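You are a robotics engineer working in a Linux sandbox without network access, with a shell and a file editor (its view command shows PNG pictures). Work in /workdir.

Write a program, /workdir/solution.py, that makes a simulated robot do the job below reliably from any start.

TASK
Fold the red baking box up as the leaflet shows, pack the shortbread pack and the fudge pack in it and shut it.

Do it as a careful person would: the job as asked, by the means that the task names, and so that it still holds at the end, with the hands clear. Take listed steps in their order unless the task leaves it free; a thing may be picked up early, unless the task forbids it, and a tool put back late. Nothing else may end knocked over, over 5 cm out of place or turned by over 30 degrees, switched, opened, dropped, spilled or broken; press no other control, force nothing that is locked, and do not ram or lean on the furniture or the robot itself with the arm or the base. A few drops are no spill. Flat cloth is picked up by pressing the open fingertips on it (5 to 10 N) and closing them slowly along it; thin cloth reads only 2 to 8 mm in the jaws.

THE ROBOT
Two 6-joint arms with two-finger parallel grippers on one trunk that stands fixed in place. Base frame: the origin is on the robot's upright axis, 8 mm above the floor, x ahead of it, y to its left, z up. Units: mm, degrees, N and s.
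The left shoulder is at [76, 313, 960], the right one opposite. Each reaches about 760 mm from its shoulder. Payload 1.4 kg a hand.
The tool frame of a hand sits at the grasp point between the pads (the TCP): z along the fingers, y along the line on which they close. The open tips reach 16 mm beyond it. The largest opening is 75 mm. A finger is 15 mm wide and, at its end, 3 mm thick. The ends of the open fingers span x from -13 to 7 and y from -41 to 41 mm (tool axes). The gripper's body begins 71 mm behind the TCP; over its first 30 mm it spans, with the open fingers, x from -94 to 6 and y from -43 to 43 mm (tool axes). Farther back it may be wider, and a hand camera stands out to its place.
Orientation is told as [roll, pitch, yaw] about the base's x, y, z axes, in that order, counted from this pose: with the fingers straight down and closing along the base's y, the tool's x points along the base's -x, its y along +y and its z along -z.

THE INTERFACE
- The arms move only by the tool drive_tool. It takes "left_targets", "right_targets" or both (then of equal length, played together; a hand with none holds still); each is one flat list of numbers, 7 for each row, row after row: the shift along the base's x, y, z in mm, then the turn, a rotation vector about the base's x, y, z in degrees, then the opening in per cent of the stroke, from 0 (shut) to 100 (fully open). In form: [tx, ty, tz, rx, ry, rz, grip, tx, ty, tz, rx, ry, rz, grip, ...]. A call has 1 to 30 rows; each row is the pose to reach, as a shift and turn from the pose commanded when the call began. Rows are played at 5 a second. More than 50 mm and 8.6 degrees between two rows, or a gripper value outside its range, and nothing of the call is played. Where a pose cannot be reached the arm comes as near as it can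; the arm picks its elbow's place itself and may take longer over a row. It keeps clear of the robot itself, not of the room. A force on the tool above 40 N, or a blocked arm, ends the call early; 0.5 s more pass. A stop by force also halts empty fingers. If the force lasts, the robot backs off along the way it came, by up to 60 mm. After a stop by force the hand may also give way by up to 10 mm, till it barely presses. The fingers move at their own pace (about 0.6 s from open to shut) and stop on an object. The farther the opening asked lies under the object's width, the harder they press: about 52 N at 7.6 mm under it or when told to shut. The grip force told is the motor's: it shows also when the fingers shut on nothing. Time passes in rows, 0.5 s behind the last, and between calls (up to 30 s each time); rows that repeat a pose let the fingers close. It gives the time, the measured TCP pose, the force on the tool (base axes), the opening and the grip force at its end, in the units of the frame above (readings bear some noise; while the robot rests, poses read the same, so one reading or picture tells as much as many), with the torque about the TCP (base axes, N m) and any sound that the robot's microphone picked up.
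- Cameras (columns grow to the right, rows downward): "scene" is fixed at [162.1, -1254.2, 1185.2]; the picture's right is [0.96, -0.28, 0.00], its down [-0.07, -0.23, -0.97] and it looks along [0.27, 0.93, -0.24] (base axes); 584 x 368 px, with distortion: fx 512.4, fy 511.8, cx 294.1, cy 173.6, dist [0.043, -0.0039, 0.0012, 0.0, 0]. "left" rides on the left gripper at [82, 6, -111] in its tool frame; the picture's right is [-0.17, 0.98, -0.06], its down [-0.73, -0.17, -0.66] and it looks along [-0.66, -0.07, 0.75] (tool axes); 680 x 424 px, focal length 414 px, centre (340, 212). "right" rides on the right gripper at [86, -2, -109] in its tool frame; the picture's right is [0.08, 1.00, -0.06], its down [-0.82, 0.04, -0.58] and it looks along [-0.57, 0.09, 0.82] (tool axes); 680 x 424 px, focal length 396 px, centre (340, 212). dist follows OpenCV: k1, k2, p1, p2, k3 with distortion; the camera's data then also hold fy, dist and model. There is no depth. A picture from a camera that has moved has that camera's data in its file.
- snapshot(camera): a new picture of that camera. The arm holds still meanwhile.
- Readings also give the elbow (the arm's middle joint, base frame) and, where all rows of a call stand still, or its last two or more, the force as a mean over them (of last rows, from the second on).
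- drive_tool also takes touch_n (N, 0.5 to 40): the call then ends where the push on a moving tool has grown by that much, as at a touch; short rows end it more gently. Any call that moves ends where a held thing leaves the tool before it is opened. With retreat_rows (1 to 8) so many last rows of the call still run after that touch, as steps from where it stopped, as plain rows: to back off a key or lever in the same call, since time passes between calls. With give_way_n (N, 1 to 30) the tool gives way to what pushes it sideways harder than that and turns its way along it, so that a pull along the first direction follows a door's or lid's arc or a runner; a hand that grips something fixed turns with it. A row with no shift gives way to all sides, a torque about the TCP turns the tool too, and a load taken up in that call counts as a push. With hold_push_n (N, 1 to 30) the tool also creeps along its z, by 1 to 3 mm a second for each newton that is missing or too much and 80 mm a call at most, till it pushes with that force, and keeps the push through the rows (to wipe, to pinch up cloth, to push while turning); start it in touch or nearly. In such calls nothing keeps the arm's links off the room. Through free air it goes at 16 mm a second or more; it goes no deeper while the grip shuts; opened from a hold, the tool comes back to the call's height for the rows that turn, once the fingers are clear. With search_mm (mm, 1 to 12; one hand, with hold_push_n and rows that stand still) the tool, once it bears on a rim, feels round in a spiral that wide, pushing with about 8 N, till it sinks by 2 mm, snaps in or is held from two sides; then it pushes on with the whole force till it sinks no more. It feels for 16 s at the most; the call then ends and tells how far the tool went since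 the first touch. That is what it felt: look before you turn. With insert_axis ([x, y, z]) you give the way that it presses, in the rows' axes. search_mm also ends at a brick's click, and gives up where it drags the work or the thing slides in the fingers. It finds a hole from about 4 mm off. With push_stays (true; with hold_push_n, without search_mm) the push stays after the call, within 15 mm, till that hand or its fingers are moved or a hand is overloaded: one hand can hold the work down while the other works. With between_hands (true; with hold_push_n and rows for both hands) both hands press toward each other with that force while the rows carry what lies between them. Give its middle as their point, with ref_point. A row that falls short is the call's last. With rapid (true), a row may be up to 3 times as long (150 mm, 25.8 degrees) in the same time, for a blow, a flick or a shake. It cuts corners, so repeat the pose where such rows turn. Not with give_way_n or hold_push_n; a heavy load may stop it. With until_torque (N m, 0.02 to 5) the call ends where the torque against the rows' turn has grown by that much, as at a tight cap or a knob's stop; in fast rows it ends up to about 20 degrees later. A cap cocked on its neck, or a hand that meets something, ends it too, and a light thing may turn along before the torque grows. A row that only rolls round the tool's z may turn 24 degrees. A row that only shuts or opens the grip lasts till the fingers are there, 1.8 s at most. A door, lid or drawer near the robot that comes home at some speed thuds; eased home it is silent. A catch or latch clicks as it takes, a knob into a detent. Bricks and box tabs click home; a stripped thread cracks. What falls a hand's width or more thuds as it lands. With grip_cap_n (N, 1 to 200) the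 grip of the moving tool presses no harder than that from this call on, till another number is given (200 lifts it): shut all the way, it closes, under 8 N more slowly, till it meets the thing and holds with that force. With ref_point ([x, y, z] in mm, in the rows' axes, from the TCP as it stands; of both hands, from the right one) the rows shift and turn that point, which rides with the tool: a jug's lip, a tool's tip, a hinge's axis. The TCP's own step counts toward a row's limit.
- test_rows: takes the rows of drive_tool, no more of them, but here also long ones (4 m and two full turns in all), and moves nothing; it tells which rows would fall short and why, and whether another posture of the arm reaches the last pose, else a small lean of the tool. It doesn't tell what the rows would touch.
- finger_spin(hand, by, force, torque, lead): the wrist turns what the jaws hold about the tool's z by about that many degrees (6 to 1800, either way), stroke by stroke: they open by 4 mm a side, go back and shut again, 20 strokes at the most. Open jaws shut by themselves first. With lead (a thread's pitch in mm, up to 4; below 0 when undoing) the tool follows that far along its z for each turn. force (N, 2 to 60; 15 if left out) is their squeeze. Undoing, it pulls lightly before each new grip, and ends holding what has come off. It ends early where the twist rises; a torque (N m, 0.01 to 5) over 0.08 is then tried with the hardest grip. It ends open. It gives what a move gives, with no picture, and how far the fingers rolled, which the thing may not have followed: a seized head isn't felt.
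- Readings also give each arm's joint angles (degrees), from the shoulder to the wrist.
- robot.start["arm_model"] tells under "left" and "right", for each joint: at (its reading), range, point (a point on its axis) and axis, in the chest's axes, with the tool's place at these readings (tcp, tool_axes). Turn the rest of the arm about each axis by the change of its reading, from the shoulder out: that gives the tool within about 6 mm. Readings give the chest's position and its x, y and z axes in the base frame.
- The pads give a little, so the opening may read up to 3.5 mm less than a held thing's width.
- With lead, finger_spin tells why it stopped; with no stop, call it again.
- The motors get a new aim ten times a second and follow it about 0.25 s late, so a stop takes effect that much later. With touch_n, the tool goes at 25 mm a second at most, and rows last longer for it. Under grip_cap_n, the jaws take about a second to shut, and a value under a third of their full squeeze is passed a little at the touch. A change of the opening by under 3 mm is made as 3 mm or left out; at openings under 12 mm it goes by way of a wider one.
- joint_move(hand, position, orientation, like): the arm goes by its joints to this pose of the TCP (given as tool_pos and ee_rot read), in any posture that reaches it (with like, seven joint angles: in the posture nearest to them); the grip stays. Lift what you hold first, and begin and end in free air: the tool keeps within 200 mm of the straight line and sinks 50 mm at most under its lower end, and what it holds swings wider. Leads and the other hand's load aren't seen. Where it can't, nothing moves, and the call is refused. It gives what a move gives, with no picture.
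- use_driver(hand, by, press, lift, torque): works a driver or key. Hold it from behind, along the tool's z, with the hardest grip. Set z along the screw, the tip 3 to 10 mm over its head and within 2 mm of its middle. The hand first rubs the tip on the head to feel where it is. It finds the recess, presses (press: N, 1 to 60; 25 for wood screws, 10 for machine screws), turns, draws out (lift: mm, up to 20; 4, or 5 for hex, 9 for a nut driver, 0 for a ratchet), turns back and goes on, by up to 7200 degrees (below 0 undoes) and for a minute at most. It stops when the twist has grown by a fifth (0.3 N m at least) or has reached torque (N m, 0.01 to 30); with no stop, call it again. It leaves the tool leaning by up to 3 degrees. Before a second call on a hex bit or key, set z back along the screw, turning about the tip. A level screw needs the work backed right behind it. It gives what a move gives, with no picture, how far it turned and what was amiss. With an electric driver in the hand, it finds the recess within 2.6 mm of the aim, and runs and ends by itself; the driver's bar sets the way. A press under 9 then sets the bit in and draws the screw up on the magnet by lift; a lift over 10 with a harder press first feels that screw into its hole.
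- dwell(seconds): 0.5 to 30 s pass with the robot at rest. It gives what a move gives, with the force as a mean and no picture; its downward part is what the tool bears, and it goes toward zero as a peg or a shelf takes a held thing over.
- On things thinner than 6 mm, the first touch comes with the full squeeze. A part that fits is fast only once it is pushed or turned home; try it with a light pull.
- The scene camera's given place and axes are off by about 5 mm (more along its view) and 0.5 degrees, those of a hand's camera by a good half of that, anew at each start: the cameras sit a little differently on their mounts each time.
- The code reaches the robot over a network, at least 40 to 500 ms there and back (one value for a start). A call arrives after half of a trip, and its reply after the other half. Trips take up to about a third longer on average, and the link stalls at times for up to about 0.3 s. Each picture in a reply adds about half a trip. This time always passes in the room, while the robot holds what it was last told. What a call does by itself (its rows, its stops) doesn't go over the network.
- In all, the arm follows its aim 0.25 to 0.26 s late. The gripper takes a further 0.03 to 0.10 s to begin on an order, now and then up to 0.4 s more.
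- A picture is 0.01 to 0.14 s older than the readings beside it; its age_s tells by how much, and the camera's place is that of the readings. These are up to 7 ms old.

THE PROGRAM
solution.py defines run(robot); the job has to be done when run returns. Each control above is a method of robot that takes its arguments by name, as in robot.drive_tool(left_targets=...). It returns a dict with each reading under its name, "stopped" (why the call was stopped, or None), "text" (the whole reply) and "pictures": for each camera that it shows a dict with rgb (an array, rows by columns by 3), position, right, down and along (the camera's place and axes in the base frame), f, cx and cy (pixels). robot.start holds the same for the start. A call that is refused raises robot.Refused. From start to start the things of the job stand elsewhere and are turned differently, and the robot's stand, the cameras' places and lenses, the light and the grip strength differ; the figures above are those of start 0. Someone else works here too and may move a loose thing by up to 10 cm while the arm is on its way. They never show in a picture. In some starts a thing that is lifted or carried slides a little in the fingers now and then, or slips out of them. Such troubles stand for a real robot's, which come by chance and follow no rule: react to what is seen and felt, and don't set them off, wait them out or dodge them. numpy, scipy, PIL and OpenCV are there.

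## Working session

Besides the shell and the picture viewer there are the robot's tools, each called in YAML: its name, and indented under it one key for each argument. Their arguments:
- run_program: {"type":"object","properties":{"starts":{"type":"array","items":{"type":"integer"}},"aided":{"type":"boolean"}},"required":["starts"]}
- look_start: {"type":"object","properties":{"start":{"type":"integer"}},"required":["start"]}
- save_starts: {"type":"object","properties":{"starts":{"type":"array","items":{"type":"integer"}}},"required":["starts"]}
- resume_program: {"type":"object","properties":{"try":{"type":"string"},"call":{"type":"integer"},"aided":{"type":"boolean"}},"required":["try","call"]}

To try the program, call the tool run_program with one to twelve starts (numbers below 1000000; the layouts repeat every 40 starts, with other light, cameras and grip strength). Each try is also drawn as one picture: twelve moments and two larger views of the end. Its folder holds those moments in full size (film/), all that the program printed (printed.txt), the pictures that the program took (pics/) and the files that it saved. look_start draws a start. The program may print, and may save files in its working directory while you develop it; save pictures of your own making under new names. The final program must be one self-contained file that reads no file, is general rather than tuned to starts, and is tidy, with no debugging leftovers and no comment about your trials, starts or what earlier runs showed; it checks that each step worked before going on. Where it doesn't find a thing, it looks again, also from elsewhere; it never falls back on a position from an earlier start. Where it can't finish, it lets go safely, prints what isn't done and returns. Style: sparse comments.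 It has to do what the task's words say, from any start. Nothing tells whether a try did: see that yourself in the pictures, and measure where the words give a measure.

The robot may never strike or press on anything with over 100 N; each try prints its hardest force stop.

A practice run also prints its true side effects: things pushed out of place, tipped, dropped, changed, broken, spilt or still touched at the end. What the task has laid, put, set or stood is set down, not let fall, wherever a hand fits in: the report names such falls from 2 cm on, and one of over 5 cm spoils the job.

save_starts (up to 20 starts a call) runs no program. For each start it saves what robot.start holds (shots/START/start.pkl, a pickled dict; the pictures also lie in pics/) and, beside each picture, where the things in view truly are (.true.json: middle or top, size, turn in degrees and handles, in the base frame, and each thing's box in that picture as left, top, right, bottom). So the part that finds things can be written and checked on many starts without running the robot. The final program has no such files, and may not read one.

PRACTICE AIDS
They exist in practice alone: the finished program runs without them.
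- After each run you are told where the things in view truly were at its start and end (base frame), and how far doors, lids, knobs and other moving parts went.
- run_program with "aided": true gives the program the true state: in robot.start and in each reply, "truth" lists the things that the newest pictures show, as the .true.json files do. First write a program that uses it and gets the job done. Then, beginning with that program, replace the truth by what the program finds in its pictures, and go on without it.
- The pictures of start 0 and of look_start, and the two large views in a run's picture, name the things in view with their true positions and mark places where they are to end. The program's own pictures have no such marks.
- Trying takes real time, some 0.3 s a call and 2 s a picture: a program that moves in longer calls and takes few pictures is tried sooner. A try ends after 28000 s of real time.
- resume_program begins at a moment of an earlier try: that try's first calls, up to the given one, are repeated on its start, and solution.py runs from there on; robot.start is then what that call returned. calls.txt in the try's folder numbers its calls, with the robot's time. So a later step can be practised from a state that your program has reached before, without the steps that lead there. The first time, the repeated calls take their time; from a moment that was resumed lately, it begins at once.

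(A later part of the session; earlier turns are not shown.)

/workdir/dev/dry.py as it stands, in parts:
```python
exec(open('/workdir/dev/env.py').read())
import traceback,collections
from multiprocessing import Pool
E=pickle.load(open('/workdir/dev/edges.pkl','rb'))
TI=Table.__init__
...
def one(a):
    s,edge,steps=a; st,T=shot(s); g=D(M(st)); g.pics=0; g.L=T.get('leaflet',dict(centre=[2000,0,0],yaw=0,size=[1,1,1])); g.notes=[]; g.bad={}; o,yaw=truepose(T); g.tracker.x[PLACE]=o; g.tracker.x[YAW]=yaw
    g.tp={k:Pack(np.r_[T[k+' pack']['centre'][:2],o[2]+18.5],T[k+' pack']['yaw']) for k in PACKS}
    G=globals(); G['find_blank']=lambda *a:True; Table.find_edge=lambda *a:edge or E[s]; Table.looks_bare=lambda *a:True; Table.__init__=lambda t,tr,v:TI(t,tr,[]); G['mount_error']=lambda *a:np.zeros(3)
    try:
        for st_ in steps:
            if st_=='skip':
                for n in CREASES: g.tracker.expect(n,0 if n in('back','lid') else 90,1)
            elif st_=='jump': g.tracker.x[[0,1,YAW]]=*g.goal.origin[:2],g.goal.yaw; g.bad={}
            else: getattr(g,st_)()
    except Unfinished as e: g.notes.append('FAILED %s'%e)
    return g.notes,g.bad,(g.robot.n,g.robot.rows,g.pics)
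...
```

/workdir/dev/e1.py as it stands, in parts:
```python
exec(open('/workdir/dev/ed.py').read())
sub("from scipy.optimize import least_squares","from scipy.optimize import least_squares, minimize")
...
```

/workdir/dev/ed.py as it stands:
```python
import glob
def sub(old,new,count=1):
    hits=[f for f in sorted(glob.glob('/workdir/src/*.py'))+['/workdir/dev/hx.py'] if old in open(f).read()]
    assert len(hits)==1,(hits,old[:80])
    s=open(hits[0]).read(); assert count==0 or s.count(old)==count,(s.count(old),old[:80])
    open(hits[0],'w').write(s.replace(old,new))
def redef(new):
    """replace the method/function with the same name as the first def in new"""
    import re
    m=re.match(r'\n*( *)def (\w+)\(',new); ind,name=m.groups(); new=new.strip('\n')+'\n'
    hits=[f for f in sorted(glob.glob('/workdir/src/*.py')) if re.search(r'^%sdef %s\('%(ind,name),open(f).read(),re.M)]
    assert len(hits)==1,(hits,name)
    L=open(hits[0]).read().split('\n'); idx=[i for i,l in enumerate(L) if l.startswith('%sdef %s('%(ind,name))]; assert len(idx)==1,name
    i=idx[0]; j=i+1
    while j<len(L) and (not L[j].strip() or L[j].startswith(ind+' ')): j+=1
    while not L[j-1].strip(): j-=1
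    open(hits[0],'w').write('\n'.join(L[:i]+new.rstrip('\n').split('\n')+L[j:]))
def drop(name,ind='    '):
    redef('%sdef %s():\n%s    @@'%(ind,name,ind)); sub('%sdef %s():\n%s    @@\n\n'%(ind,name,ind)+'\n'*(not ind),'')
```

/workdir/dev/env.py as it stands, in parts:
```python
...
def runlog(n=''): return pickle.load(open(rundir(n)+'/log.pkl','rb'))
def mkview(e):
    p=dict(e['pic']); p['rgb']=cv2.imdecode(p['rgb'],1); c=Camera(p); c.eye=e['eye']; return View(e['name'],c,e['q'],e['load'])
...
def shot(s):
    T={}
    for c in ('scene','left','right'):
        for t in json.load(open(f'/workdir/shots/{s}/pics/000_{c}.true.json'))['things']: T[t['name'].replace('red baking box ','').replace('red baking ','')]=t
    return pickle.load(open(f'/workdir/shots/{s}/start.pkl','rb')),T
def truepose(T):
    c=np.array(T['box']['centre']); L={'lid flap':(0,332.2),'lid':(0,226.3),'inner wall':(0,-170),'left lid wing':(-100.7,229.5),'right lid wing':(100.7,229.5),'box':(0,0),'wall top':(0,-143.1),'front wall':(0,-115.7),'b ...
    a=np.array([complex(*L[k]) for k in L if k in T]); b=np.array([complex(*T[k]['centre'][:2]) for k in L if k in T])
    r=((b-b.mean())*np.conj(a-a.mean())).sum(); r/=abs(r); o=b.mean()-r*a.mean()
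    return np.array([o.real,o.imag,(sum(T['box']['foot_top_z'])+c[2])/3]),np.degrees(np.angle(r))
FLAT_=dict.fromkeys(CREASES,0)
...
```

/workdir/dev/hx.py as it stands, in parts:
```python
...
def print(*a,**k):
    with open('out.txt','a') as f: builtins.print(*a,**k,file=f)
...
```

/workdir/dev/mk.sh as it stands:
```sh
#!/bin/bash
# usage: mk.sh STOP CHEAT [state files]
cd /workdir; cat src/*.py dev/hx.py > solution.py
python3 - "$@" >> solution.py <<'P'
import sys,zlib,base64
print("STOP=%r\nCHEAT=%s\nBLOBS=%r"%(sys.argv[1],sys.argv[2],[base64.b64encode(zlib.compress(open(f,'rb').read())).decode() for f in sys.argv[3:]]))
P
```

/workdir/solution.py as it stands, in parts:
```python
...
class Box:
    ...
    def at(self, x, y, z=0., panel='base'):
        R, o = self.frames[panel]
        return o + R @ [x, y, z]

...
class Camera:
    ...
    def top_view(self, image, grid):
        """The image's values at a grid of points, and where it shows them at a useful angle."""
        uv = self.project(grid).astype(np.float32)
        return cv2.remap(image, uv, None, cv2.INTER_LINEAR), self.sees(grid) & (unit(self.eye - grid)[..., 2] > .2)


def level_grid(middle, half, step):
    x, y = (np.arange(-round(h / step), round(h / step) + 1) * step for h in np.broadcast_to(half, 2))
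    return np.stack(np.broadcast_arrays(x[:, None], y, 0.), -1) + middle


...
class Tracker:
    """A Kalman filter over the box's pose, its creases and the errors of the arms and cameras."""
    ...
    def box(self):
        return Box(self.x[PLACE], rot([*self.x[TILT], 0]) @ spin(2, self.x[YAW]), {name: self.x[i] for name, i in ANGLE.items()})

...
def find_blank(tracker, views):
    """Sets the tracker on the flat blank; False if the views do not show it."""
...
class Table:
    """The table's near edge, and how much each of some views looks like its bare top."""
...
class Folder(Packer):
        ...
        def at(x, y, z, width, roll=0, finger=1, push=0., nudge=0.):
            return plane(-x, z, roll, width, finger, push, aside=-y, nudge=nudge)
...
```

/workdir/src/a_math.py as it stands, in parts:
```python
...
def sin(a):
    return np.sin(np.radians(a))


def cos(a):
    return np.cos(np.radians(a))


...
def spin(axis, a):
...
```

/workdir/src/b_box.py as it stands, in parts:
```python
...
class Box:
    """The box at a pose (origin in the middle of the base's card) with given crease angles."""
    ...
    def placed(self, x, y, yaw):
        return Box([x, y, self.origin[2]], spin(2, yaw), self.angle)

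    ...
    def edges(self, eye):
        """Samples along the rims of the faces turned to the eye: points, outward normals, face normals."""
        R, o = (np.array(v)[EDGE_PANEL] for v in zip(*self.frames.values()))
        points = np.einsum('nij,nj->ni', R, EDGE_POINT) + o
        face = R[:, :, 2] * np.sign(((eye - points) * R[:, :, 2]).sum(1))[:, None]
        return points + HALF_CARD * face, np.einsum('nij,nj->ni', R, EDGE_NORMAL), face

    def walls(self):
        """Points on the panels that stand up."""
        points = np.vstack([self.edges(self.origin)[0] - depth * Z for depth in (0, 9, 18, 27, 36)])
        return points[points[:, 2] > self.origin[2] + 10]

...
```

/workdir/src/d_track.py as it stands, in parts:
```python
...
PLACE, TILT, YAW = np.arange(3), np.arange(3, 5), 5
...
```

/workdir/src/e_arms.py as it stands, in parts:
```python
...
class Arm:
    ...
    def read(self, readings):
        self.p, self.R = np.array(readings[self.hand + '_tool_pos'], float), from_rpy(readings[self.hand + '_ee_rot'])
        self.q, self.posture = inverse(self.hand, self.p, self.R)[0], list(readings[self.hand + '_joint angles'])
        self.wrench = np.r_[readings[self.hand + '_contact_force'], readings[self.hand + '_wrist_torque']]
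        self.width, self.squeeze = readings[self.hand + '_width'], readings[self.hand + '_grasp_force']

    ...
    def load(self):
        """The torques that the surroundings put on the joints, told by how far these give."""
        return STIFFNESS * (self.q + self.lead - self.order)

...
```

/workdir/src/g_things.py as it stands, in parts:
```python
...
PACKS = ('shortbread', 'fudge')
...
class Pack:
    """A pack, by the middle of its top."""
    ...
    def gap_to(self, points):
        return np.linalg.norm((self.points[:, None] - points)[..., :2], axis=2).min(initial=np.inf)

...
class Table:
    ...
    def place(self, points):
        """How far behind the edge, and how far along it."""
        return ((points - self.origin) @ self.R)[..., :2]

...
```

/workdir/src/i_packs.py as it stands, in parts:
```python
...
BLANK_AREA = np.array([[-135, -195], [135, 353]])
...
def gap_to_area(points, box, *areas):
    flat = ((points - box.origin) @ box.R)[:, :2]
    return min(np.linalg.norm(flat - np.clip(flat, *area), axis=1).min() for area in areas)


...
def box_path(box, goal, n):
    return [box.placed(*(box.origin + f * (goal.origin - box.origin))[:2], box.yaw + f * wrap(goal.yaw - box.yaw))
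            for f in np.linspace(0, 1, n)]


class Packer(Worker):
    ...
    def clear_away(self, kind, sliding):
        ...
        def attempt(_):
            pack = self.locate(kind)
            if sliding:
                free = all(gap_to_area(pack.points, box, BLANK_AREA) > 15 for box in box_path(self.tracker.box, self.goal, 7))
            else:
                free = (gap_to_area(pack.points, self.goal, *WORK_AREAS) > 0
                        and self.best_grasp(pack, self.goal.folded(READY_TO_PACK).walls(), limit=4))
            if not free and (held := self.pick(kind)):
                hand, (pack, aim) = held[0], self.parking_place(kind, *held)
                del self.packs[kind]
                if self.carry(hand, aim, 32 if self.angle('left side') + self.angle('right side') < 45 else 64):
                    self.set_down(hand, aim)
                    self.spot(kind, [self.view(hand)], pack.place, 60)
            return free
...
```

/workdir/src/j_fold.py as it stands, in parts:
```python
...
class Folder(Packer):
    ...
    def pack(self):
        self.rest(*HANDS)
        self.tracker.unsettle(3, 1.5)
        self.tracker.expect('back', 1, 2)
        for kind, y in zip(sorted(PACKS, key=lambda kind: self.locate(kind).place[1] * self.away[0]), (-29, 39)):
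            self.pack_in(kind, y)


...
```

```bash
cd /workdir && export OMP_NUM_THREADS=1 && cat > /tmp/q.py <<'EOF'
exec(open('/workdir/dev/env.py').read())
E=pickle.load(open('/workdir/dev/edges.pkl','rb'))
for s in range(40):
    st,T=shot(s); o,yaw=truepose(T); b=Box(o,spin(2,yaw),FLAT_); way=np.sign(cos(yaw)); c,ty=E[s]
    borne = [c - way * y * sin(ty) + margin for y, margin in ((-240, 15), (-80, 60), (60, 60), (340, 10))]
    goal=b.placed(np.clip(max(borne),380,412),-30*way,90-90*way)
    for k in PACKS:
        p=Pack(np.r_[T[k+' pack']['centre'][:2],o[2]+18.5],T[k+' pack']['yaw'])
        r=[gap_to_area(p.points,x,BLANK_AREA) for x in box_path(b,goal,7)]
        g=[p.gap_to(x.edges(x.origin)[0]) for x in box_path(b,goal,13)]
        if min(r)<30: print(s,k[0],p.place[:2].round(),'edge',np.round(E[s]),'rect',np.round(r).astype(int),'outline first/min',round(g[0]),round(min(g)))
EOF
python3 /tmp/q.py
```

```text
0 f [ 668. -286.] edge [292.  14.] rect [10 21 29 43 60 78 96] outline first/min 45 45
2 s [388. 254.] edge [247.  -7.] rect [43  8  0  0  0  0  0] outline first/min 56 1
3 s [310. 280.] edge [250.   3.] rect [69 46 22  0  0  0  0] outline first/min 74 3
4 s [322. 466.] edge [277.  12.] rect [83 44 22 47 65 77 80] outline first/min 99 53
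5 f [615. 259.] edge [289. -14.] rect [ 0  0  5 12 20 27 35] outline first/min 45 45
6 f [431. 252.] edge [200  -3] rect [16  0  0  0  0  0  0] outline first/min 17 1
7 f [485. 279.] edge [247. -10.] rect [0 0 0 0 0 0 0] outline first/min 27 1
8 s [423. 441.] edge [274.   6.] rect [  0  11  41  72 112 151 184] outline first/min 32 32
11 f [570. 185.] edge [160   0] rect [20 14  8  2  0  0  0] outline first/min 33 1
12 f [643. 223.] edge [260   0] rect [140  97  50  21  23  46  62] outline first/min 141 52
13 s [376. 364.] edge [244.   0.] rect [16  9  1  0  0  0  1] outline first/min 59 2
15 f [ 526. -402.] edge [319.  -5.] rect [ 1  4  7 10 12 14 16] outline first/min 2 2
16 s [ 631. -303.] edge [307.  11.] rect [ 0 27 44 52 50 50 70] outline first/min 7 7
16 f [445. 401.] edge [307.  11.] rect [188 151 106  65  30   3  14] outline first/min 201 32
17 s [ 433. -533.] edge [200   5] rect [  5  42  83 123 163 203 242] outline first/min 24 24
17 f [337. 292.] edge [200   5] rect [115  77  39   6   0   0   0] outline first/min 170 0
18 s [ 440. -348.] edge [202.  -5.] rect [4 0 0 0 0 0 0] outline first/min 13 1
19 s [ 558. -388.] edge [334.   9.] rect [ 1 11 17 18 15  7 25] outline first/min 37 12
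20 f [595. 271.] edge [230  -8] rect [16 22 27 29 25 19 10] outline first/min 24 24
21 s [512. 355.] edge [256.   1.] rect [0 0 0 0 0 0 7] outline first/min 10 10
22 f [479. 289.] edge [337.  -2.] rect [23 18 21 20 15  7  0] outline first/min 70 2
23 s [ 301. -526.] edge [200 -12] rect [ 18  50  85 122 159 197 234] outline first/min 21 21
23 f [611. 232.] edge [200 -12] rect [114  82  45   3   0   0  25] outline first/min 115 18
25 s [298. 301.] edge [187.   9.] rect [0 0 0 0 0 0 0] outline first/min 6 1
26 s [378. 462.] edge [274.   9.] rect [67 47 16  0 27 54 74] outline first/min 80 31
26 f [ 477. -231.] edge [274.   9.] rect [81 40  5  9  2  0  0] outline first/min 107 1
27 f [269. 324.] edge [190  10] rect [2 3 0 0 0 0 0] outline first/min 31 0
28 s [357. 423.] edge [253.   1.] rect [21  8  1  4 22 38 53] outline first/min 63 35
29 f [ 505. -435.] edge [289.  -4.] rect [  0  25  56  84 108 126 139] outline first/min 12 12
30 s [422. 306.] edge [178.   0.] rect [41 22  2  0  0  0  0] outline first/min 42 1
30 f [ 504. -311.] edge [178.   0.] rect [ 2  0  0  0  0  0 15] outline first/min 3 1
33 f [577. 216.] edge [200 -10] rect [71 35  0  0  0  0  0] outline first/min 72 1
34 s [558. 357.] edge [319.  12.] rect [ 0  0  0  0  0  5 12] outline first/min 19 19
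35 s [572. 162.] edge [250  10] rect [40  8 14 20 26 30 27] outline first/min 77 31
35 f [ 230. -519.] edge [250  10] rect [ 13  50  87 123 158 192 225] outline first/min 15 15
36 s [ 538. -323.] edge [166.  -8.] rect [ 0  0  4 10 16 22 31] outline first/min 19 19
36 f [430. 373.] edge [166.  -8.] rect [69 46 24  6  0  0  0] outline first/min 114 2
37 f [ 419. -684.] edge [322. -10.] rect [  0  34  87 139 192 244 297] outline first/min 23 23
38 f [427. 222.] edge [220 -12] rect [4 0 0 0 0 0 0] outline first/min 29 1
39 s [ 518. -302.] edge [200   5] rect [ 4  9 13 19 25 33 41] outline first/min 21 21
```

```bash
cd /workdir && cut -c1-240 dev/hx.py | tail -45; cat dev/o.sh; export OMP_NUM_THREADS=1; python3 dev/dry.py arr "[37]"; dev/mk.sh arrange 0
```

```text
def ang(s,*n): return ' '.join('%s=%.0f'%(short(k),s.true(k)) for k in n)
report('pinch',lambda s,r,h,n,k,*a:'%d%s'%(k,'+' if r else '-')+ang(s,n))
report('bend',lambda s,r,h,n,*a:ang(s,n)); report('turn_ear',lambda s,r,h,n:ang(s,n))
for n_ in('raise_front','roll_in','seat'): report(n_,lambda s,r,*a:ang(s,'front','rim','inner')+' c%d'%s.clicks)
for n_ in('fold_back','lift_lid','swing_lid','tuck'): report(n_,lambda s,r,*a:ang(s,'back','lid','flap'))
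report('slide',lambda s,r,path,spots:'%s%s'%(fv([*(path[-1].origin-path[0].origin)[:2],wrap(path[-1].yaw-path[0].yaw)]),fv(s.off()[[0,1,3]])))
report('pick',lambda s,r,k:'%s %s'%(k,r and (r[0][0],*map(int,r[1:])))); report('draw_near',lambda s,r,k:''); report('pry',lambda s,r,*a:inbox(s,'shortbread')+inbox(s,'fudge')); report('examine',lambda s,r,h,k,_:'%s %s %s'%(k,inbox(s,k),r a
report('survey',lambda s,r:'edge %.0f %.0f box %s off%s'%(s.table.crossing,s.table.yaw,fv([*s.tracker.box.origin,s.tracker.box.yaw]),fv(s.off())))
def inbox(s,k):
    t,b=s.robot.T.get(k+' pack'),s.robot.T.get('box')
    return fv([*(np.array(t['centre'])-b['centre'])@s.tracker.box.R,(t['yaw']-b['yaw'])%180]) if t else ''
report('pack_in',lambda s,r,k,x:inbox(s,k))
STEPS=['survey','arrange','fold_sides','fold_ears','fold_front','fold_back','fold_wings','pack','shut','let_go']
def run(robot):
    g=DevJob(Spy(robot)); g.step='survey'
    if BLOBS and robot.start.get('clock',0)>0: g.restore()
    try:
        for step in STEPS[STEPS.index(g.step):]:
            g.keep(step)
            if step==STOP: break
            getattr(g,step)()
        both('END t=%.0f calls=%d pics=%d'%(g.robot.clock,g.robot.calls,len(g.log)))
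    except (Unfinished,robot.Refused) as e: both('FAILED',g.robot.calls,step,e)
    except Exception:
        import traceback; both(traceback.format_exc()[-60 if g.robot.bangs>7 else -400:])
    finally: pickle.dump(g.log,open('log.pkl','wb')); pickle.dump(g.wr,open('wr.pkl','wb'))
rvec_=rotvec
def gap_between(balls, others):
    return (np.linalg.norm(balls[:, None] - others, axis=2) - RADII[:, None] - RADII).min()
def dump(o):
    if isinstance(o,np.ndarray): return ('@nd',o.tolist())
    if isinstance(o,np.generic): return o.item()
    if isinstance(o,dict): return {k:dump(v) for k,v in o.items()}
    if isinstance(o,(list,tuple)): return type(o)(dump(v) for v in o)
    if hasattr(o,'__dict__'): return ('@obj',type(o).__name__,dump({k:v for k,v in o.__dict__.items() if not(k=='tracker' and type(o).__name__=='Arm') and k!='looks'}))
    return o
def undump(o,m):
    if isinstance(o,tuple) and o and isinstance(o[0],str):
        if o[0]=='@nd': return np.array(o[1])
        if o[0]=='@obj': x=object.__new__(globals()[o[1]]); x.__dict__.update(undump(o[2],m)); return x
    if isinstance(o,dict): return {k:undump(v,m) for k,v in o.items()}
    if isinstance(o,(list,tuple)): return type(o)(undump(v,m) for v in o)
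    return o
def frame(z,y):
    z=unit(z); y=unit(y-z*(y@z)); return np.column_stack([np.cross(y,z),y,z])
#!/bin/bash
# o.sh N: out.txt of the last N runs, without the routine lines
date +%d_%T
for d in $(ls -d /workdir/runs/* | tail -${1:-1}); do echo -n "== $(basename $d): "; cut -c1-${2:-110} $d/out.txt | grep -Ev "turn_ear ...=(8[6-9]|9[0-5])|raise_front front=(8[4-9]|90)|roll_in front=90 rim=(7[6-9]|8.)|heard: click, click|seat front=89 rim=(88|89|90) .*c2|pack_in \(-?[0-5] (-2[5-9]|-3[0-3]|3[6-9]|4[0-3]) 1[12] |pick .*\)$| fold_back back|lift_lid back=(.|29|3[0-2]) lid=-?[01] |swing_lid back=9[01] lid=(5[89]|6[012])|tuck back=(8[6-9]|9[01]) lid=9[0-4] flap=8[5-9]|pinch [0-2]\+|pinch 0-|pinch [12]-.W=[234].|pinch 3\+.W=[67]|bend .S=(7[5-9]|8.)|bend .W=9.|home_in:[0-9]* LOST|bend flap=(5[5-9]|6[0-5])" | sed -E 's/^[0-9]+ (pinch|bend) //; s/  +/ /g; s/-0\b/0/g; s/^0 survey //' | tr '\n' '|' | sed 's/|  */|/g'; echo; done
37 f(r,20,0) >(280 -580) slide[(0,-115),(0,250)] L12 draw sNone L12 L12 s(l,28,0) >(640 200) s(l,28,0) > f(r,0,0) >
```

run_program:
  starts: [117]
  aided: true

```text
start 117: the program ran to its end; ended at 23 s after 14 calls; force stops 0; side effects: none; picture: runs/096_start117/film.png
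truly, at the start (base frame, mm): red baking box middle [498.0, -284.0, 740.0], turned -179.0 degrees; shortbread pack middle [693.0, 124.0, 749.0], turned 48.0 degrees; red baking box inside top [498.0, -285.0, 742.0], turned -179.0 degrees; fudge pack middle [419.0, -684.0, 749.0], turned 137.0 degrees; red baking box right front ear middle [386.0, -168.0, 740.0], turned to -0.0 degrees (shut 90.0, open 0.0); red baking box right lid wing middle [401.0, -514.0, 740.0], turned to 0.0 degrees (shut 90.0, open 0.0); red baking box inner wall middle [496.0, -114.0, 740.0], turned to 0.0 degrees (shut 90.0, open 0.0); red baking box wall top middle [496.0, -140.0, 740.0], turned to -0.0 degrees (shut 90.0, open 0.0); red baking box front wall middle [496.0, -168.0, 740.0], turned to -0.0 degrees (shut 90.0, open 0.0); red baking box right side middle [387.0, -285.0, 740.0], turned to 0.0 degrees (shut 90.0, open 0.0); red baking box right back ear middle [389.0, -400.0, 740.0], turned to 0.0 degrees (shut 90.0, open 0.0); red baking box lid flap middle [503.0, -616.0, 740.0], turned to 0.0 degrees (shut 90.0, open 0.0); red baking box lid middle [501.0, -510.0, 740.0], turned to 0.0 degrees (shut 90.0, open 0.0); red baking box left front ear middle [607.0, -165.0, 740.0], turned to -0.0 degrees (shut 90.0, open 0.0); red baking box back wall middle [500.0, -399.0, 740.0], turned to -0.0 degrees (shut 90.0, open 0.0)
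truly, at the end (base frame, mm): red baking box middle [498.0, -284.0, 740.0], turned -179.0 degrees; shortbread pack middle [693.0, 124.0, 749.0], turned 48.0 degrees; red baking box inside top [498.0, -285.0, 742.0], turned -179.0 degrees; fudge pack middle [419.0, -684.0, 749.0], turned 137.0 degrees; red baking box right front ear middle [386.0, -168.0, 740.0], turned to -0.0 degrees (shut 90.0, open 0.0); red baking box right side middle [387.0, -285.0, 740.0], turned to 0.0 degrees (shut 90.0, open 0.0); red baking box front wall middle [496.0, -168.0, 740.0], turned to -0.0 degrees (shut 90.0, open 0.0); red baking box wall top middle [496.0, -140.0, 740.0], turned to -0.0 degrees (shut 90.0, open 0.0); red baking box inner wall middle [496.0, -114.0, 740.0], turned to 0.0 degrees (shut 90.0, open 0.0); red baking box right back ear middle [389.0, -400.0, 740.0], turned to 0.0 degrees (shut 90.0, open 0.0); red baking box back wall middle [500.0, -399.0, 740.0], turned to -0.0 degrees (shut 90.0, open 0.0); red baking box left front ear middle [607.0, -165.0, 740.0], turned to -0.0 degrees (shut 90.0, open 0.0); red baking box left side middle [609.0, -282.0, 740.0], turned to 0.0 degrees (shut 90.0, open 0.0); red baking box right lid wing middle [401.0, -514.0, 740.0], turned to 0.0 degrees (shut 90.0, open 0.0); red baking box left back ear middle [610.0, -397.0, 740.0], turned to 0.0 degrees (shut 90.0, open 0.0); red baking box lid middle [501.0, -510.0, 740.0], turned to 0.0 degrees (shut 90.0, open 0.0)
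truly, parts that move: red baking box right front ear turns from 90 (shut) to 0 (open) degrees: -0 at the start, -0 to -0 on the way, -0 at the end; red baking box right lid wing turns from 90 (shut) to 0 (open) degrees: 0 at the start, 0 to 0 on the way, 0 at the end; red baking box inner wall turns from 90 (shut) to 0 (open) degrees: 0 at the start, 0 to 0 on the way, 0 at the end; red baking box wall top turns from 90 (shut) to 0 (open) degrees: -0 at the start, -0 to -0 on the way, -0 at the end; red baking box front wall turns from 90 (shut) to 0 (open) degrees: -0 at the start, -0 to -0 on the way, -0 at the end; red baking box right side turns from 90 (shut) to 0 (open) degrees: 0 at the start, 0 to 0 on the way, 0 at the end; red baking box right back ear turns from 90 (shut) to 0 (open) degrees: 0 at the start, 0 to 0 on the way, 0 at the end; red baking box lid flap turns from 90 (shut) to 0 (open) degrees: 0 at the start, 0 to 0 on the way, 0 at the end
```

```bash
cd /workdir && cp dev/bak/solution_094.py solution.py && export OMP_NUM_THREADS=1 && cat runs/096_start117/out.txt; ls runs/096_start117; grep -n "def keep" -A4 dev/hx.py | cut -c1-200; cat > /tmp/q.py <<'EOF'
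exec(open('/workdir/dev/env.py').read())
L=runlog('096'); V=[mkview(e) for e in L]
t=Tracker(); print(find_blank(t,V),t.box.origin.round())
tb=Table(t,V); print(tb.crossing,tb.yaw,len(tb.looks),len(V))
G=level_grid([440,0,tb.level],(300,800),2)
like=np.max([np.prod(cam.top_view(l,G),0) for _,cam,_,l in tb.looks],0)
im=np.dstack([np.uint8(like*255)]*3); im[like>.5,0]=0
pl=tb.place(G); im[abs(pl[...,0])<2]=(255,0,0); im[abs(abs(pl[...,1])-425)<2]=(255,0,255)
b=t.box; goal=b.placed(404,30,180)
for x in box_path(b,goal,7):
    P=np.array([x.at(a,c) for a,c in((-135,-195),(135,-195),(135,353),(-135,353))]); cv2.polylines(im,[np.int32((P[:,1::-1]-G[0,0,1::-1])/2)],True,(0,0,255))
cv2.imwrite('/workdir/dev/b.png',im[::-1,::-1])
EOF
python3 /tmp/q.py
```

```text
0 survey edge 328 -10 box (491 -279 743 -179) off(-7 5 -3 0)
END t=22 calls=14 pics=11
calls.txt
film
film.png
log.pkl
out.txt
pics
printed.txt
solution.py
state_arrange_14.pkl
state_survey_0.pkl
trace.txt
wr.pkl
65:    def keep(s,step):
66-        d={k:v for k,v in s.__dict__.items() if k not in('robot','last_view')}; d['shown']=s.shown; d['step']=step; d['calls']=s.robot.calls; d['T']=s.robot.T
67-        pickle.dump(dump(d),open('state_%s_%d.pkl'%(step,s.robot.calls),'wb'))
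68-    def restore(s):
69-        import base64,zlib
True [ 491. -281.  745.]
328.0 -9.75 9 11
```

View /workdir/dev/b.png

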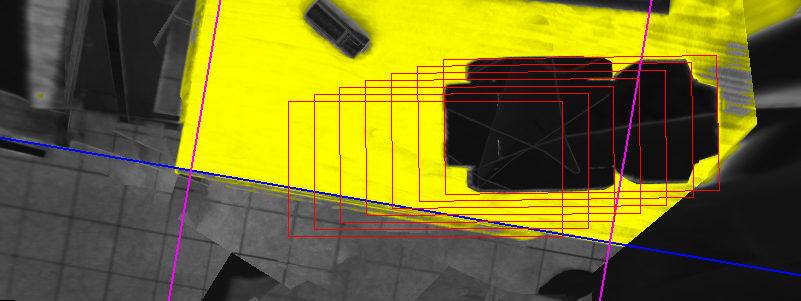

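```bash
cd /workdir && export OMP_NUM_THREADS=1 && cat > /tmp/t.py <<'EOF'
exec(open('/workdir/dev/ed.py').read())
sub('''    def walls(self):
        """Points on the panels that stand up."""
        points = np.vstack([self.edges(self.origin)[0] - depth''','''    def outlines(self):
        return self.edges(self.origin)[0]

    def walls(self):
        """Points on the panels that stand up."""
        points = np.vstack([self.outlines() - depth''')
sub("""                free = all(gap_to_area(pack.points, box, BLANK_AREA) > 15 for box in box_path(self.tracker.box, self.goal, 7))
""","""                gaps = [pack.gap_to(box.outlines()) for box in box_path(self.tracker.box, self.goal, 9)]
                free = min(gaps) >= np.clip(gaps[0] - 3, 14, 35)
""")
EOF
python3 /tmp/t.py; sed -i "s/Table.looks_bare=lambda \*a:True/Table.looks_bare=lambda *a:not __import__('os').environ.get('BLIND')/" dev/dry.py; BLIND=1 python3 dev/dry.py arr "range(40)" | cut -c1-170 | head -40
```

```text
0 slide[(0,-60),(0,250)] s(l,0,0) >(580 200) L13 f(r,35,-15) >(605 -200) f(r,20,0) > L12 s(l,0,0) >
1 slide[(0,-60),(0,250)] L13 f(l,35,0) >(620 240) s(r,20,0) > f(l,20,0) >
2 s(l,0,0) >(440 380) s(l,0,0) >(440 380) s(l,0,0) >(440 380) s(l,0,0) >(440 380) s(l,0,0) >(440 380) s(l,0,0) >(440 380) s(l,0,0) >(440 380) s(l,0,0) >(440 380) FAILED t
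3 s(l,0,0) >(420 400) slide[(0,-60),(0,250)] f(r,0,0) >(580 -200) s(l,0,0) > L12 f(r,0,0) >
4 slide[(0,-60),(0,210)] s(l,0,0) >(580 200) L1 f(r,28,0) > L12 s(l,0,0) >
5 slide[(0,-60),(0,250)] f(l,20,0) > s(r,0,0) >
6 f(l,0,0) >(440 380) f(l,0,0) >(440 380) f(l,0,0) >(440 380) f(l,0,0) >(440 380) f(l,0,0) >(440 380) f(l,0,0) >(440 380) f(l,0,0) >(440 380) f(l,0,0) >(440 380) FAILED t
7 f(l,0,0) >(580 260) slide[(0,-60),(0,250)] s(r,0,0) > f(l,0,0) >
8 slide[(0,-60),(0,250)] s(l,0,0) > L11 f(r,20,0) >
9 slide[(0,-60),(0,250)] s(l,0,0) >(500 440) f(r,0,0) >(420 -400) f(r,0,0) > s(l,0,0) >
10 slide[(0,-60),(0,250)] L4 f(r,28,0) > s(l,10,0) >
11 f(l,10,0) >(440 380) f(l,0,0) >(440 380) f(l,0,0) >(440 380) f(l,0,0) >(440 380) f(l,0,0) >(440 380) f(l,0,0) >(440 380) f(l,0,0) >(440 380) f(l,0,0) >(440 380) FAILED
12 slide[(0,-60),(0,250)] s(r,0,0) > L11 f(l,28,0) >
13 s(l,0,0) >(580 200) slide[(0,-60),(0,250)] f(r,0,0) >(420 -400) f(r,0,0) > L12 s(l,0,0) >
14 slide[(0,-60),(0,250)] L4 draw fNone L4 L12 f(r,0,0) >(460 -400) f(r,0,0) > L3 s(l,28,0) >
15 f(r,0,0) >(520 -440) slide[(0,-60),(0,250)] s(l,0,0) >(440 400) s(l,0,0) > f(r,0,0) >
16 s(r,20,0) >(620 -320) f(l,0,0) >(540 400) slide[(0,-60),(55,250)] s(r,20,0) > f(l,10,0) >
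17 f(l,0,0) >(500 440) slide[(0,-60),(0,250)] s(r,0,0) > f(l,0,0) >
18 s(r,0,0) >(500 -440) slide[(0,-60),(0,250)] f(l,0,0) >(420 400) f(l,0,0) > s(r,0,0) >
19 s(r,0,0) >(480 -400) slide[(0,-60),(0,250)] s(r,0,0) >(480 -380) s(r,0,0) >(480 -380) s(r,0,0) >(480 -380) s(r,0,0) >(480 -380) s(r,0,0) >(480 -380) s(r,0,0) >(480 -38
20 slide[(0,-60),(0,250)] s(r,0,0) >(420 -400) f(l,20,0) >(580 200) s(r,0,0) > L12 f(l,0,0) >
21 s(l,0,0) >(580 200) slide[(0,-60),(0,250)] f(r,0,0) > L12 s(l,0,0) >
22 f(l,0,0) >(440 400) slide[(0,-60),(0,250)] f(l,0,0) > s(r,10,0) >
23 f(l,20,0) >(420 380) f(l,0,0) >(420 380) f(l,0,0) >(420 380) f(l,0,0) >(420 380) f(l,0,0) >(420 380) f(l,0,0) >(420 380) f(l,0,0) >(420 380) f(l,0,0) >(420 380) FAILED
24 slide[(0,-60),(0,250)] L1 draw sNone L1 L12 s(r,0,0) >(420 -400) s(r,0,0) > f(l,20,0) >
25 s(l,0,0) >(260 440) slide[(0,-60),(0,250)] f(r,0,0) > s(l,0,0) >
26 s(l,0,0) >(520 440) f(r,0,0) >(420 -400) slide[(0,-60),(55,210)] f(r,0,0) > s(l,0,0) >
27 f(l,0,0) >(260 440) slide[(0,-60),(0,210)] s(r,10,0) >(360 -400) s(r,0,0) > f(l,0,0) >
28 slide[(0,-60),(0,250)] s(l,0,0) >(580 200) f(r,0,0) >(420 -400) f(r,0,0) > L12 s(l,0,0) >
29 f(r,0,0) >(340 -420) slide[(0,-60),(0,250)] f(r,0,0) > L14 s(l,35,0) >
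30 s(l,0,0) >(440 380) s(l,0,0) >(440 380) s(l,0,0) >(440 380) s(l,0,0) >(440 380) s(l,0,0) >(440 380) s(l,0,0) >(440 380) s(l,0,0) >(440 380) s(l,0,0) >(440 380) FAILED 
31 f(l,0,0) >(520 440) slide[(0,-60),(0,250)] s(r,0,0) > f(l,0,0) >
32 slide[(0,-60),(0,250)] L18 f(r,35,-15) >(605 -220) f(r,20,0) > s(l,0,0) >
33 f(l,10,0) >(440 380) f(l,0,0) >(440 380) f(l,0,0) >(440 380) f(l,0,0) >(440 380) f(l,0,0) >(440 380) f(l,0,0) >(440 380) f(l,0,0) >(440 380) f(l,0,0) >(440 380) FAILED
34 slide[(0,-60),(0,250)] s(l,0,0) >(540 440) L14 f(r,35,0) >(640 -200) f(r,28,0) > s(l,0,0) >
35 L12 s(l,0,0) >(500 440) slide[(55,-60),(0,250)] f(r,0,0) > s(l,0,0) >
36 f(l,0,0) >(440 380) f(l,0,0) >(440 380) f(l,0,0) >(440 380) f(l,0,0) >(440 380) f(l,0,0) >(440 380) f(l,0,0) >(440 380) f(l,0,0) >(440 380) f(l,0,0) >(440 380) FAILED 
37 slide[(0,-115),(0,250)] L12 draw sNone L12 L12 s(l,28,0) >(640 200) s(l,28,0) > f(r,20,0) >
38 f(l,0,0) >(580 200) slide[(0,-60),(0,250)] L12 f(l,0,0) > s(r,0,0) >
39 slide[(0,-60),(0,250)] s(r,0,0) >(420 -400) f(l,0,0) >(500 440) s(r,0,0) > f(l,0,0) >
```

```bash
cd /workdir && export OMP_NUM_THREADS=1 && cat > /tmp/t.py <<'EOF'
exec(open('/workdir/dev/ed.py').read())
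sub("np.clip(gaps[0] - 3, 14, 35)","np.clip(gaps[0] - 3, 6, 18)")
s=open('/workdir/dev/dry.py').read()
s=s.replace("s,edge,steps=a; st,T=shot(s);","s,edge,steps=a; rg=np.random.default_rng(s); nz=s>=40; s%=40; st,T=shot(s);")
s=s.replace("    G=globals();","    if nz:\n        g.tracker.x[[0,1,YAW]]+=rg.normal(0,[6,6,1.2]); g.tp={k:Pack(p.place+rg.normal(0,[7,7,0]),p.yaw+rg.normal(0,2)) for k,p in g.tp.items()}; edge=tuple(np.array(E[s])+rg.normal(0,[9,1.5]))\n    G=globals();")
open('/workdir/dev/dry.py','w').write(s)
EOF
python3 /tmp/t.py; time BLIND=1 timeout 570 python3 dev/dry.py arr "range(120)" > /tmp/dry.txt; grep -E "FAILED|NOREACH|PRY|EXAMINE" /tmp/dry.txt | sed -E 's/(.{110}).*(FAILED.*)/\1 ... \2/' | cut -c1-200; grep -Ev "^[0-9]+ " /tmp/dry.txt | cut -c1-120
```

```text
6 f(l,0,0) >(440 380) slide[(0,-60),(0,250)] f(l,0,0) >(440 380) f(l,0,0) >(440 380) f(l,0,0) >(440 380) f(l,0 ... FAILED the fudge pack cannot be set aside
11 f(l,10,0) >(440 380) slide[(0,-60),(0,250)] f(l,0,0) >(440 380) f(l,0,0) >(440 380) f(l,0,0) >(440 380) f(l ... FAILED the fudge pack cannot be set aside
19 s(r,0,0) >(480 -400) slide[(0,-60),(0,250)] s(r,0,0) >(480 -380) s(r,0,0) >(480 -380) s(r,0,0) >(480 -380)  ... FAILED the shortbread pack cannot be set aside
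30 s(l,0,0) >(440 380) f(r,0,0) >(320 -420) slide[(0,-60),(0,250)] s(l,0,0) >(440 380) s(l,0,0) >(440 380) s(l ... FAILED the shortbread pack cannot be set aside
36 f(l,0,0) >(440 380) slide[(0,-60),(0,250)] s(r,0,0) >(420 -400) f(l,0,0) >(440 380) f(l,0,0) >(440 380) f(l ... FAILED the fudge pack cannot be set aside
46 f(l,0,0) >(440 380) slide[(0,-60),(0,250)] f(l,0,0) >(440 380) f(l,0,0) >(440 380) f(l,0,0) >(440 380) f(l, ... FAILED the fudge pack cannot be set aside
49 slide[(0,-60),(0,250)] s(l,0,0) >(440 380) s(l,0,0) >(440 380) s(l,0,0) >(440 380) s(l,0,0) >(440 380) s(l, ... FAILED the shortbread pack cannot be set aside
51 f(l,20,0) >(440 380) slide[(0,-60),(0,250)] f(l,0,0) >(440 380) f(l,0,0) >(440 380) f(l,0,0) >(440 380) f(l ... FAILED the fudge pack cannot be set aside
57 f(l,0,0) >(440 380) slide[(0,-60),(0,250)] f(l,0,0) >(440 380) f(l,0,0) >(440 380) f(l,0,0) >(440 380) f(l, ... FAILED the fudge pack cannot be set aside
59 slide[(0,-60),(0,250)] s(r,0,0) >(500 -380) s(r,0,0) >(500 -380) s(r,0,0) >(500 -380) s(r,0,0) >(500 -380)  ... FAILED the shortbread pack cannot be set aside
65 s(l,0,0) >(440 380) slide[(0,-60),(0,210)] s(l,0,0) >(440 380) s(l,0,0) >(440 380) s(l,0,0) >(440 380) s(l, ... FAILED the shortbread pack cannot be set aside
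70 s(l,0,0) >(440 380) f(r,0,0) >(320 -420) slide[(0,-60),(0,250)] s(l,0,0) >(440 380) s(l,0,0) >(440 380) s(l ... FAILED the shortbread pack cannot be set aside
76 f(l,0,0) >(440 380) slide[(0,-60),(0,250)] s(r,0,0) >(420 -400) f(l,0,0) >(440 380) f(l,0,0) >(440 380) f(l ... FAILED the fudge pack cannot be set aside
79 s(r,0,0) >(420 -400) slide[(0,-60),(0,250)] f(l,0,0) >(440 380) f(l,0,0) >(440 380) f(l,0,0) >(440 380) f(l ... FAILED the fudge pack cannot be set aside
86 f(l,0,0) >(440 380) slide[(0,-60),(0,250)] f(l,0,0) >(440 380) f(l,0,0) >(440 380) f(l,0,0) >(440 380) f(l, ... FAILED the fudge pack cannot be set aside
91 f(l,10,0) >(440 380) slide[(0,-60),(0,250)] f(l,0,0) >(440 380) f(l,0,0) >(440 380) f(l,0,0) >(440 380) f(l ... FAILED the fudge pack cannot be set aside
99 slide[(0,-60),(0,250)] s(r,0,0) >(500 -380) s(r,0,0) >(500 -380) s(r,0,0) >(500 -380) s(r,0,0) >(500 -380)  ... FAILED the shortbread pack cannot be set aside
110 s(l,0,0) >(440 380) f(r,0,0) >(340 -420) slide[(0,-60),(0,250)] s(l,0,0) >(440 380) s(l,0,0) >(440 380) s( ... FAILED the shortbread pack cannot be set aside
116 f(l,0,0) >(440 380) slide[(0,-60),(0,250)] s(r,0,0) >(420 -400) f(l,0,0) >(440 380) f(l,0,0) >(440 380) f( ... FAILED the fudge pack cannot be set aside
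rest:78 j3 0:-3 2:-2 3:-2 16:-7 20:-4 21:-2 23:-2 28:0 +19
rest:78 order 0:-3 2:-4 3:-4 4:-3 16:-3 20:-3 21:-4 23:-5 +30
rest:79 j4 0:1 2:-4 3:-4 4:-4 16:-4 21:-4 23:-5 26:-3 +25
set_down:254 j3 2:-2 3:-2 16:-5 20:-2 21:-2 23:-2 28:0 31:-2 +20
set_down:254 order 2:-3 3:-3 16:-3 20:-3 21:-3 23:-3 28:-1 31:-3 +20
rest:78 j4 2:-4 3:-3 4:-3 21:-4 23:-4 26:-3 28:-3 31:-4 +19
rest:79 order 2:-4 3:-4 4:-4 16:-3 20:-3 21:-4 23:-5 26:-2 +20
slide:300 trunk 4:34 25:22 26:32 27:32 28:46 44:41 65:30 66:37 +8
slide:301 trunk 4:32 25:20 26:30 27:29 28:44 39:51 44:40 65:27 +10
slide:309 trunk 4:35 25:34 26:51 27:36 44:41 65:39 67:33 84:31 +2
set_down:254 j4 4:2 26:2 44:2 47:2 66:2 84:2 106:2 
attempt:358 j4 7:-3 38:-4 47:-3 61:-4 78:-4 82:-4 87:-3 118:-4 
attempt:358 order 7:-3 13:-3 38:-4 47:-3 53:-3 61:-4 63:-3 75:-3 +5
attempt:359 j4 7:3 13:2 38:-4 47:-3 53:2 61:-4 75:3 78:-4 +4
look_round:86 j4 9:3 49:3 89:3 
attempt:358 j3 13:-3 38:-2 53:-3 61:-2 63:-6 75:-2 78:-2 82:-2 +2
carry:245 j3 16:-2 96:-2 107:-2 
carry:245 order 16:-3 96:-3 107:-3 
<genexpr>:250 j3 16:-2 96:-2 107:-1 
<genexpr>:250 order 16:-3 96:-3 107:-0 
rest:79 j3 20:-2 60:-2 100:-2 
home_in:176 trunk 25:37 27:35 65:30 67:34 105:33 107:47 
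pick:221 trunk 25:44 27:41 65:35 67:11 105:10 
pick:222 trunk 25:52 27:41 65:41 67:31 105:31 
pick:225 trunk 25:51 27:40 65:40 67:32 105:32 
close_on:177 trunk 25:51 27:40 65:40 67:35 105:35 
carry:243 trunk 25:51 27:40 65:40 67:35 105:35 
carry:245 trunk 25:34 27:51 65:51 67:-12 105:22 
attempt:359 trunk 25:50 27:51 67:42 84:51 105:42 107:52 
attempt:359 order 38:-4 47:-3 61:-4 63:-3 78:-4 82:-3 118:-4 
attempt:359 j3 63:-3 
<genexpr>:250 trunk 67:35 105:35 
set_down:253 trunk 67:35 105:35 
set_down:254 trunk 67:35 105:35 
attempt:358 trunk 67:41 105:41 
pick:221 j3 104:-3 
pick:221 order 104:-3 
real	2m7.865s
user	4m9.241s
sys	0m2.990s
```

```bash
cd /workdir && export OMP_NUM_THREADS=1 && grep -n -B3 -A3 joint_move runs/094_start105/calls.txt | head -30; grep -c joint_move runs/09[45]_start*/calls.txt | grep -v ":0"; grep -E "^(25|27|65|67|105|107) " /tmp/dry.txt; python3 dev/dry.py arr "[25,27,65,67,105,107,145,147]" | grep -E "^[0-9]|trunk" | cut -c1-150; ls runs/094_start105/film
```

```text
231-231 430.2 s drive_tool
232-232 431.1 s drive_tool
233-233 433.0 s drive_tool
234:234 433.9 s joint_move
235-235 436.7 s drive_tool
236-236 438.6 s drive_tool
237:237 439.5 s joint_move
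238-238 443.2 s drive_tool
239-239 446.9 s drive_tool
240-240 447.0 s snapshot
runs/094_start105/calls.txt:2
runs/094_start106/calls.txt:2
runs/094_start108/calls.txt:2
runs/095_start126/calls.txt:2
25 s(l,0,0) >(260 440) slide[(0,-60),(0,250)] f(r,0,0) > s(l,0,0) >
27 f(l,0,0) >(260 440) slide[(0,-60),(0,210)] s(r,10,0) >(360 -400) s(r,0,0) > f(l,0,0) >
65 s(l,0,0) >(440 380) slide[(0,-60),(0,210)] s(l,0,0) >(440 380) s(l,0,0) >(440 380) s(l,0,0) >(440 380) s(l,0,0) >(440 380) s(l,0,0) >(440 380) s(l,0,0) >(440 380) s(l,0,0) >(440 380) s(l,0,0) >(440 380) FAILED the shortbread pack cannot be set aside
67 f(l,0,0) >(220 440) slide[(0,-60),(0,210)] s(r,10,0) >(580 -220) L12 s(r,0,0) > L4 f(l,0,0) >
105 s(l,0,0) >(220 440) slide[(0,-60),(0,210)] f(r,0,0) > L4 s(l,0,0) >
107 f(l,0,0) >(260 440) slide[(0,-60),(0,210)] s(r,10,0) >(580 -200) L12 s(r,0,0) > f(l,0,0) >
25 s(l,0,0) >(380 500) slide[(0,-60),(0,250)] f(r,0,0) > s(l,0,0) >
27 f(l,0,0) >(380 500) slide[(0,-60),(0,210)] s(r,10,0) >(420 -400) s(r,0,0) > f(l,0,0) >
65 s(l,0,0) >(380 500) slide[(0,-60),(0,210)] f(r,0,0) > s(l,0,0) >
67 f(l,0,0) >(380 500) slide[(0,-60),(0,210)] s(r,10,0) >(420 -400) s(r,0,0) > f(l,0,0) >
105 s(l,0,0) >(380 500) slide[(0,-60),(0,210)] f(r,0,0) > s(l,0,0) >
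107 f(l,0,0) >(380 500) slide[(0,-60),(0,210)] s(r,10,0) >(420 -400) s(r,0,0) > f(l,0,0) >
145 s(l,0,0) >(380 500) slide[(0,-60),(0,250)] f(r,0,0) > s(l,0,0) >
147 f(l,0,0) >(380 500) slide[(0,-60),(0,210)] s(r,10,0) >(420 -400) s(r,0,0) > f(l,0,0) >
home_in:176 trunk 25:37 27:35 65:30 67:37 105:37 107:47 145:34 147:35 
pick:221 trunk 25:44 27:41 65:35 67:43 105:44 145:39 147:40 
pick:222 trunk 25:52 27:41 65:41 67:44 105:51 145:46 147:40 
pick:225 trunk 25:51 27:40 65:40 67:43 105:51 145:46 147:39 
close_on:177 trunk 25:51 27:40 65:40 67:43 105:51 145:46 147:39 
carry:243 trunk 25:51 27:40 65:40 67:43 105:51 145:46 147:39 
slide:300 trunk 25:22 27:32 65:30 67:30 105:31 107:36 145:23 147:24 
slide:301 trunk 25:20 27:29 65:27 67:27 105:29 107:33 145:21 147:21 
slide:309 trunk 25:34 27:36 65:39 67:33 105:42 107:39 145:35 147:27 
carry:245 trunk 27:47 65:49 67:50 147:46 
00_0s.png
01_46s.png
02_83s.png
03_107s.png
04_154s.png
05_218s.png
06_309s.png
07_437s.png
08_610s.png
09_716s.png
10_841s.png
11_981s.png
```

```bash
cd /workdir && grep joint_move runs/09[45]_start*/calls.txt; sed -n 196,234p runs/094_start105/calls.txt | tr '\n' ';' | sed 's/ s drive_tool//g'; echo; ls runs/094_start105/pics | grep png | sed -n 30,48p | tr '\n' ' '; cut -c1-200 dev/hx.py | head -40
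```

```text
runs/094_start105/calls.txt:234 433.9 s joint_move
runs/094_start105/calls.txt:237 439.5 s joint_move
runs/094_start106/calls.txt:446 851.8 s joint_move
runs/094_start106/calls.txt:468 890.8 s joint_move
runs/094_start108/calls.txt:102 164.0 s joint_move
runs/094_start108/calls.txt:104 166.6 s joint_move
runs/095_start126/calls.txt:472 860.1 s joint_move
runs/095_start126/calls.txt:493 893.9 s joint_move
196 359.4;197 361.9;198 362.1 s snapshot;199 365.3;200 370.8;201 374.6;202 376.9;203 378.8;204 380.9;205 383.6;206 383.7 s snapshot;207 389.2;208 390.5;209 390.7 s snapshot;210 393.0;211 393.2 s snapshot;212 394.6;213 395.5;214 396.4;215 398.3;216 399.1;217 402.0;218 404.7;219 406.6;220 409.7;221 414.4;222 414.6 s snapshot;223 418.2;224 421.3;225 422.6;226 423.6;227 424.9;228 426.4;229 427.9;230 428.9;231 430.2;232 431.1;233 433.0;234 433.9 s joint_move;
142_right.png 165_right.png 167_right.png 179_right.png 186_right.png 193_left.png 202_left.png 212_left.png 219_left.png 225_right.png 234_right.png 243_right.png 247_right.png 249_right.png 261_right.png 280_left.png 282_left.png 284_left.png 286_left.png 

# ---- development harness
import pickle, builtins, os
np.set_printoptions(precision=1,suppress=True,linewidth=170)
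def print(*a,**k):
    with open('out.txt','a') as f: builtins.print(*a,**k,file=f)
TRUE={'left side':'left side','right side':'right side','left front ear':'left front ear','right front ear':'right front ear','left back ear':'left back ear','right back ear':'right back ear','front w
def short(n): return ''.join(w[0] for w in n.split()).upper() if ' ' in n else n
def fv(v,f='%.0f'): return '('+' '.join(f%x for x in v)+')'
class Spy:
    def __init__(s,r): s.r=r; s.start=r.start; s.Refused=r.Refused; s.T={}; s.calls=s.bangs=0; s.clock=0; s.note(r.start)
    def note(s,r):
        s.now={t['name'].replace('red baking box ','').replace('red baking ',''):t for t in r.get('truth') or []}; s.T.update(s.now); s.clock=r.get('clock',s.clock); s.last=r if 'clock' in r else geta
        ex={k:v for k,v in r.items() if not k.startswith(('left_','right_','chest')) and k not in('text','clock','truth','pictures','taken','arm_model','stops so far') and 'joints allow' not in k and 
        if ex and 'clock' in r and s.calls:
            import re
            print('!',s.calls,re.sub(r"hand out of reach, approached as far as the arm can|[{}'\"]|row \d+|the |; short.*",'',str(r.get('stopped') or ex))[:70]); trace('>>',r.get('stopped') or ex)
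            s.bangs+=1
            if s.bangs>7: raise RuntimeError('too many stops')
        return r
    def __getattr__(s,k):
        def f(**a): s.calls+=1; return s.note(getattr(s.r,k)(**a))
        return f
    def angles(s): return {TRUE[k]:t['now'] for k,t in s.now.items() if k in TRUE}
def trace(*a):
    with open('trace.txt','a') as f: builtins.print(*a,file=f)
def both(*a): print(*a); trace('>>',*a)
class DevJob(Folder):
    log=[]; wr=[]; shown={}; depth=0
    def view(s,name,pic=None):
        v=super().view(name,pic); p=dict(v.cam.pic); p['rgb']=cv2.imencode('.png',p['rgb'])[1]
        s.log.append(dict(name=name,pic=p,eye=v.cam.eye,q=v.q,load=v.load,x=s.tracker.x.copy(),P=s.tracker.P.copy(),truth=dict(s.robot.T),call=s.robot.calls,by=s.who(),arms={h:(a.q,a.load,a.width) for
    def who(s):
        import traceback
        st=[f for f in traceback.extract_stack() if f.filename==DevJob.who.__code__.co_filename and f.lineno<trace.__code__.co_firstlineno and f.name not in('look','approach','go','attempt','insist','
        return '%s:%d'%(st[-1].name,st[-1].lineno) if st else ''
    def off(s):
        t=s.robot.T.get('box'); b=s.tracker.box
        return np.r_[(b.R.T@(t['centre']-b.origin))[:3],(t['yaw']-b.yaw+90)%180-90] if t else np.zeros(4)
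```

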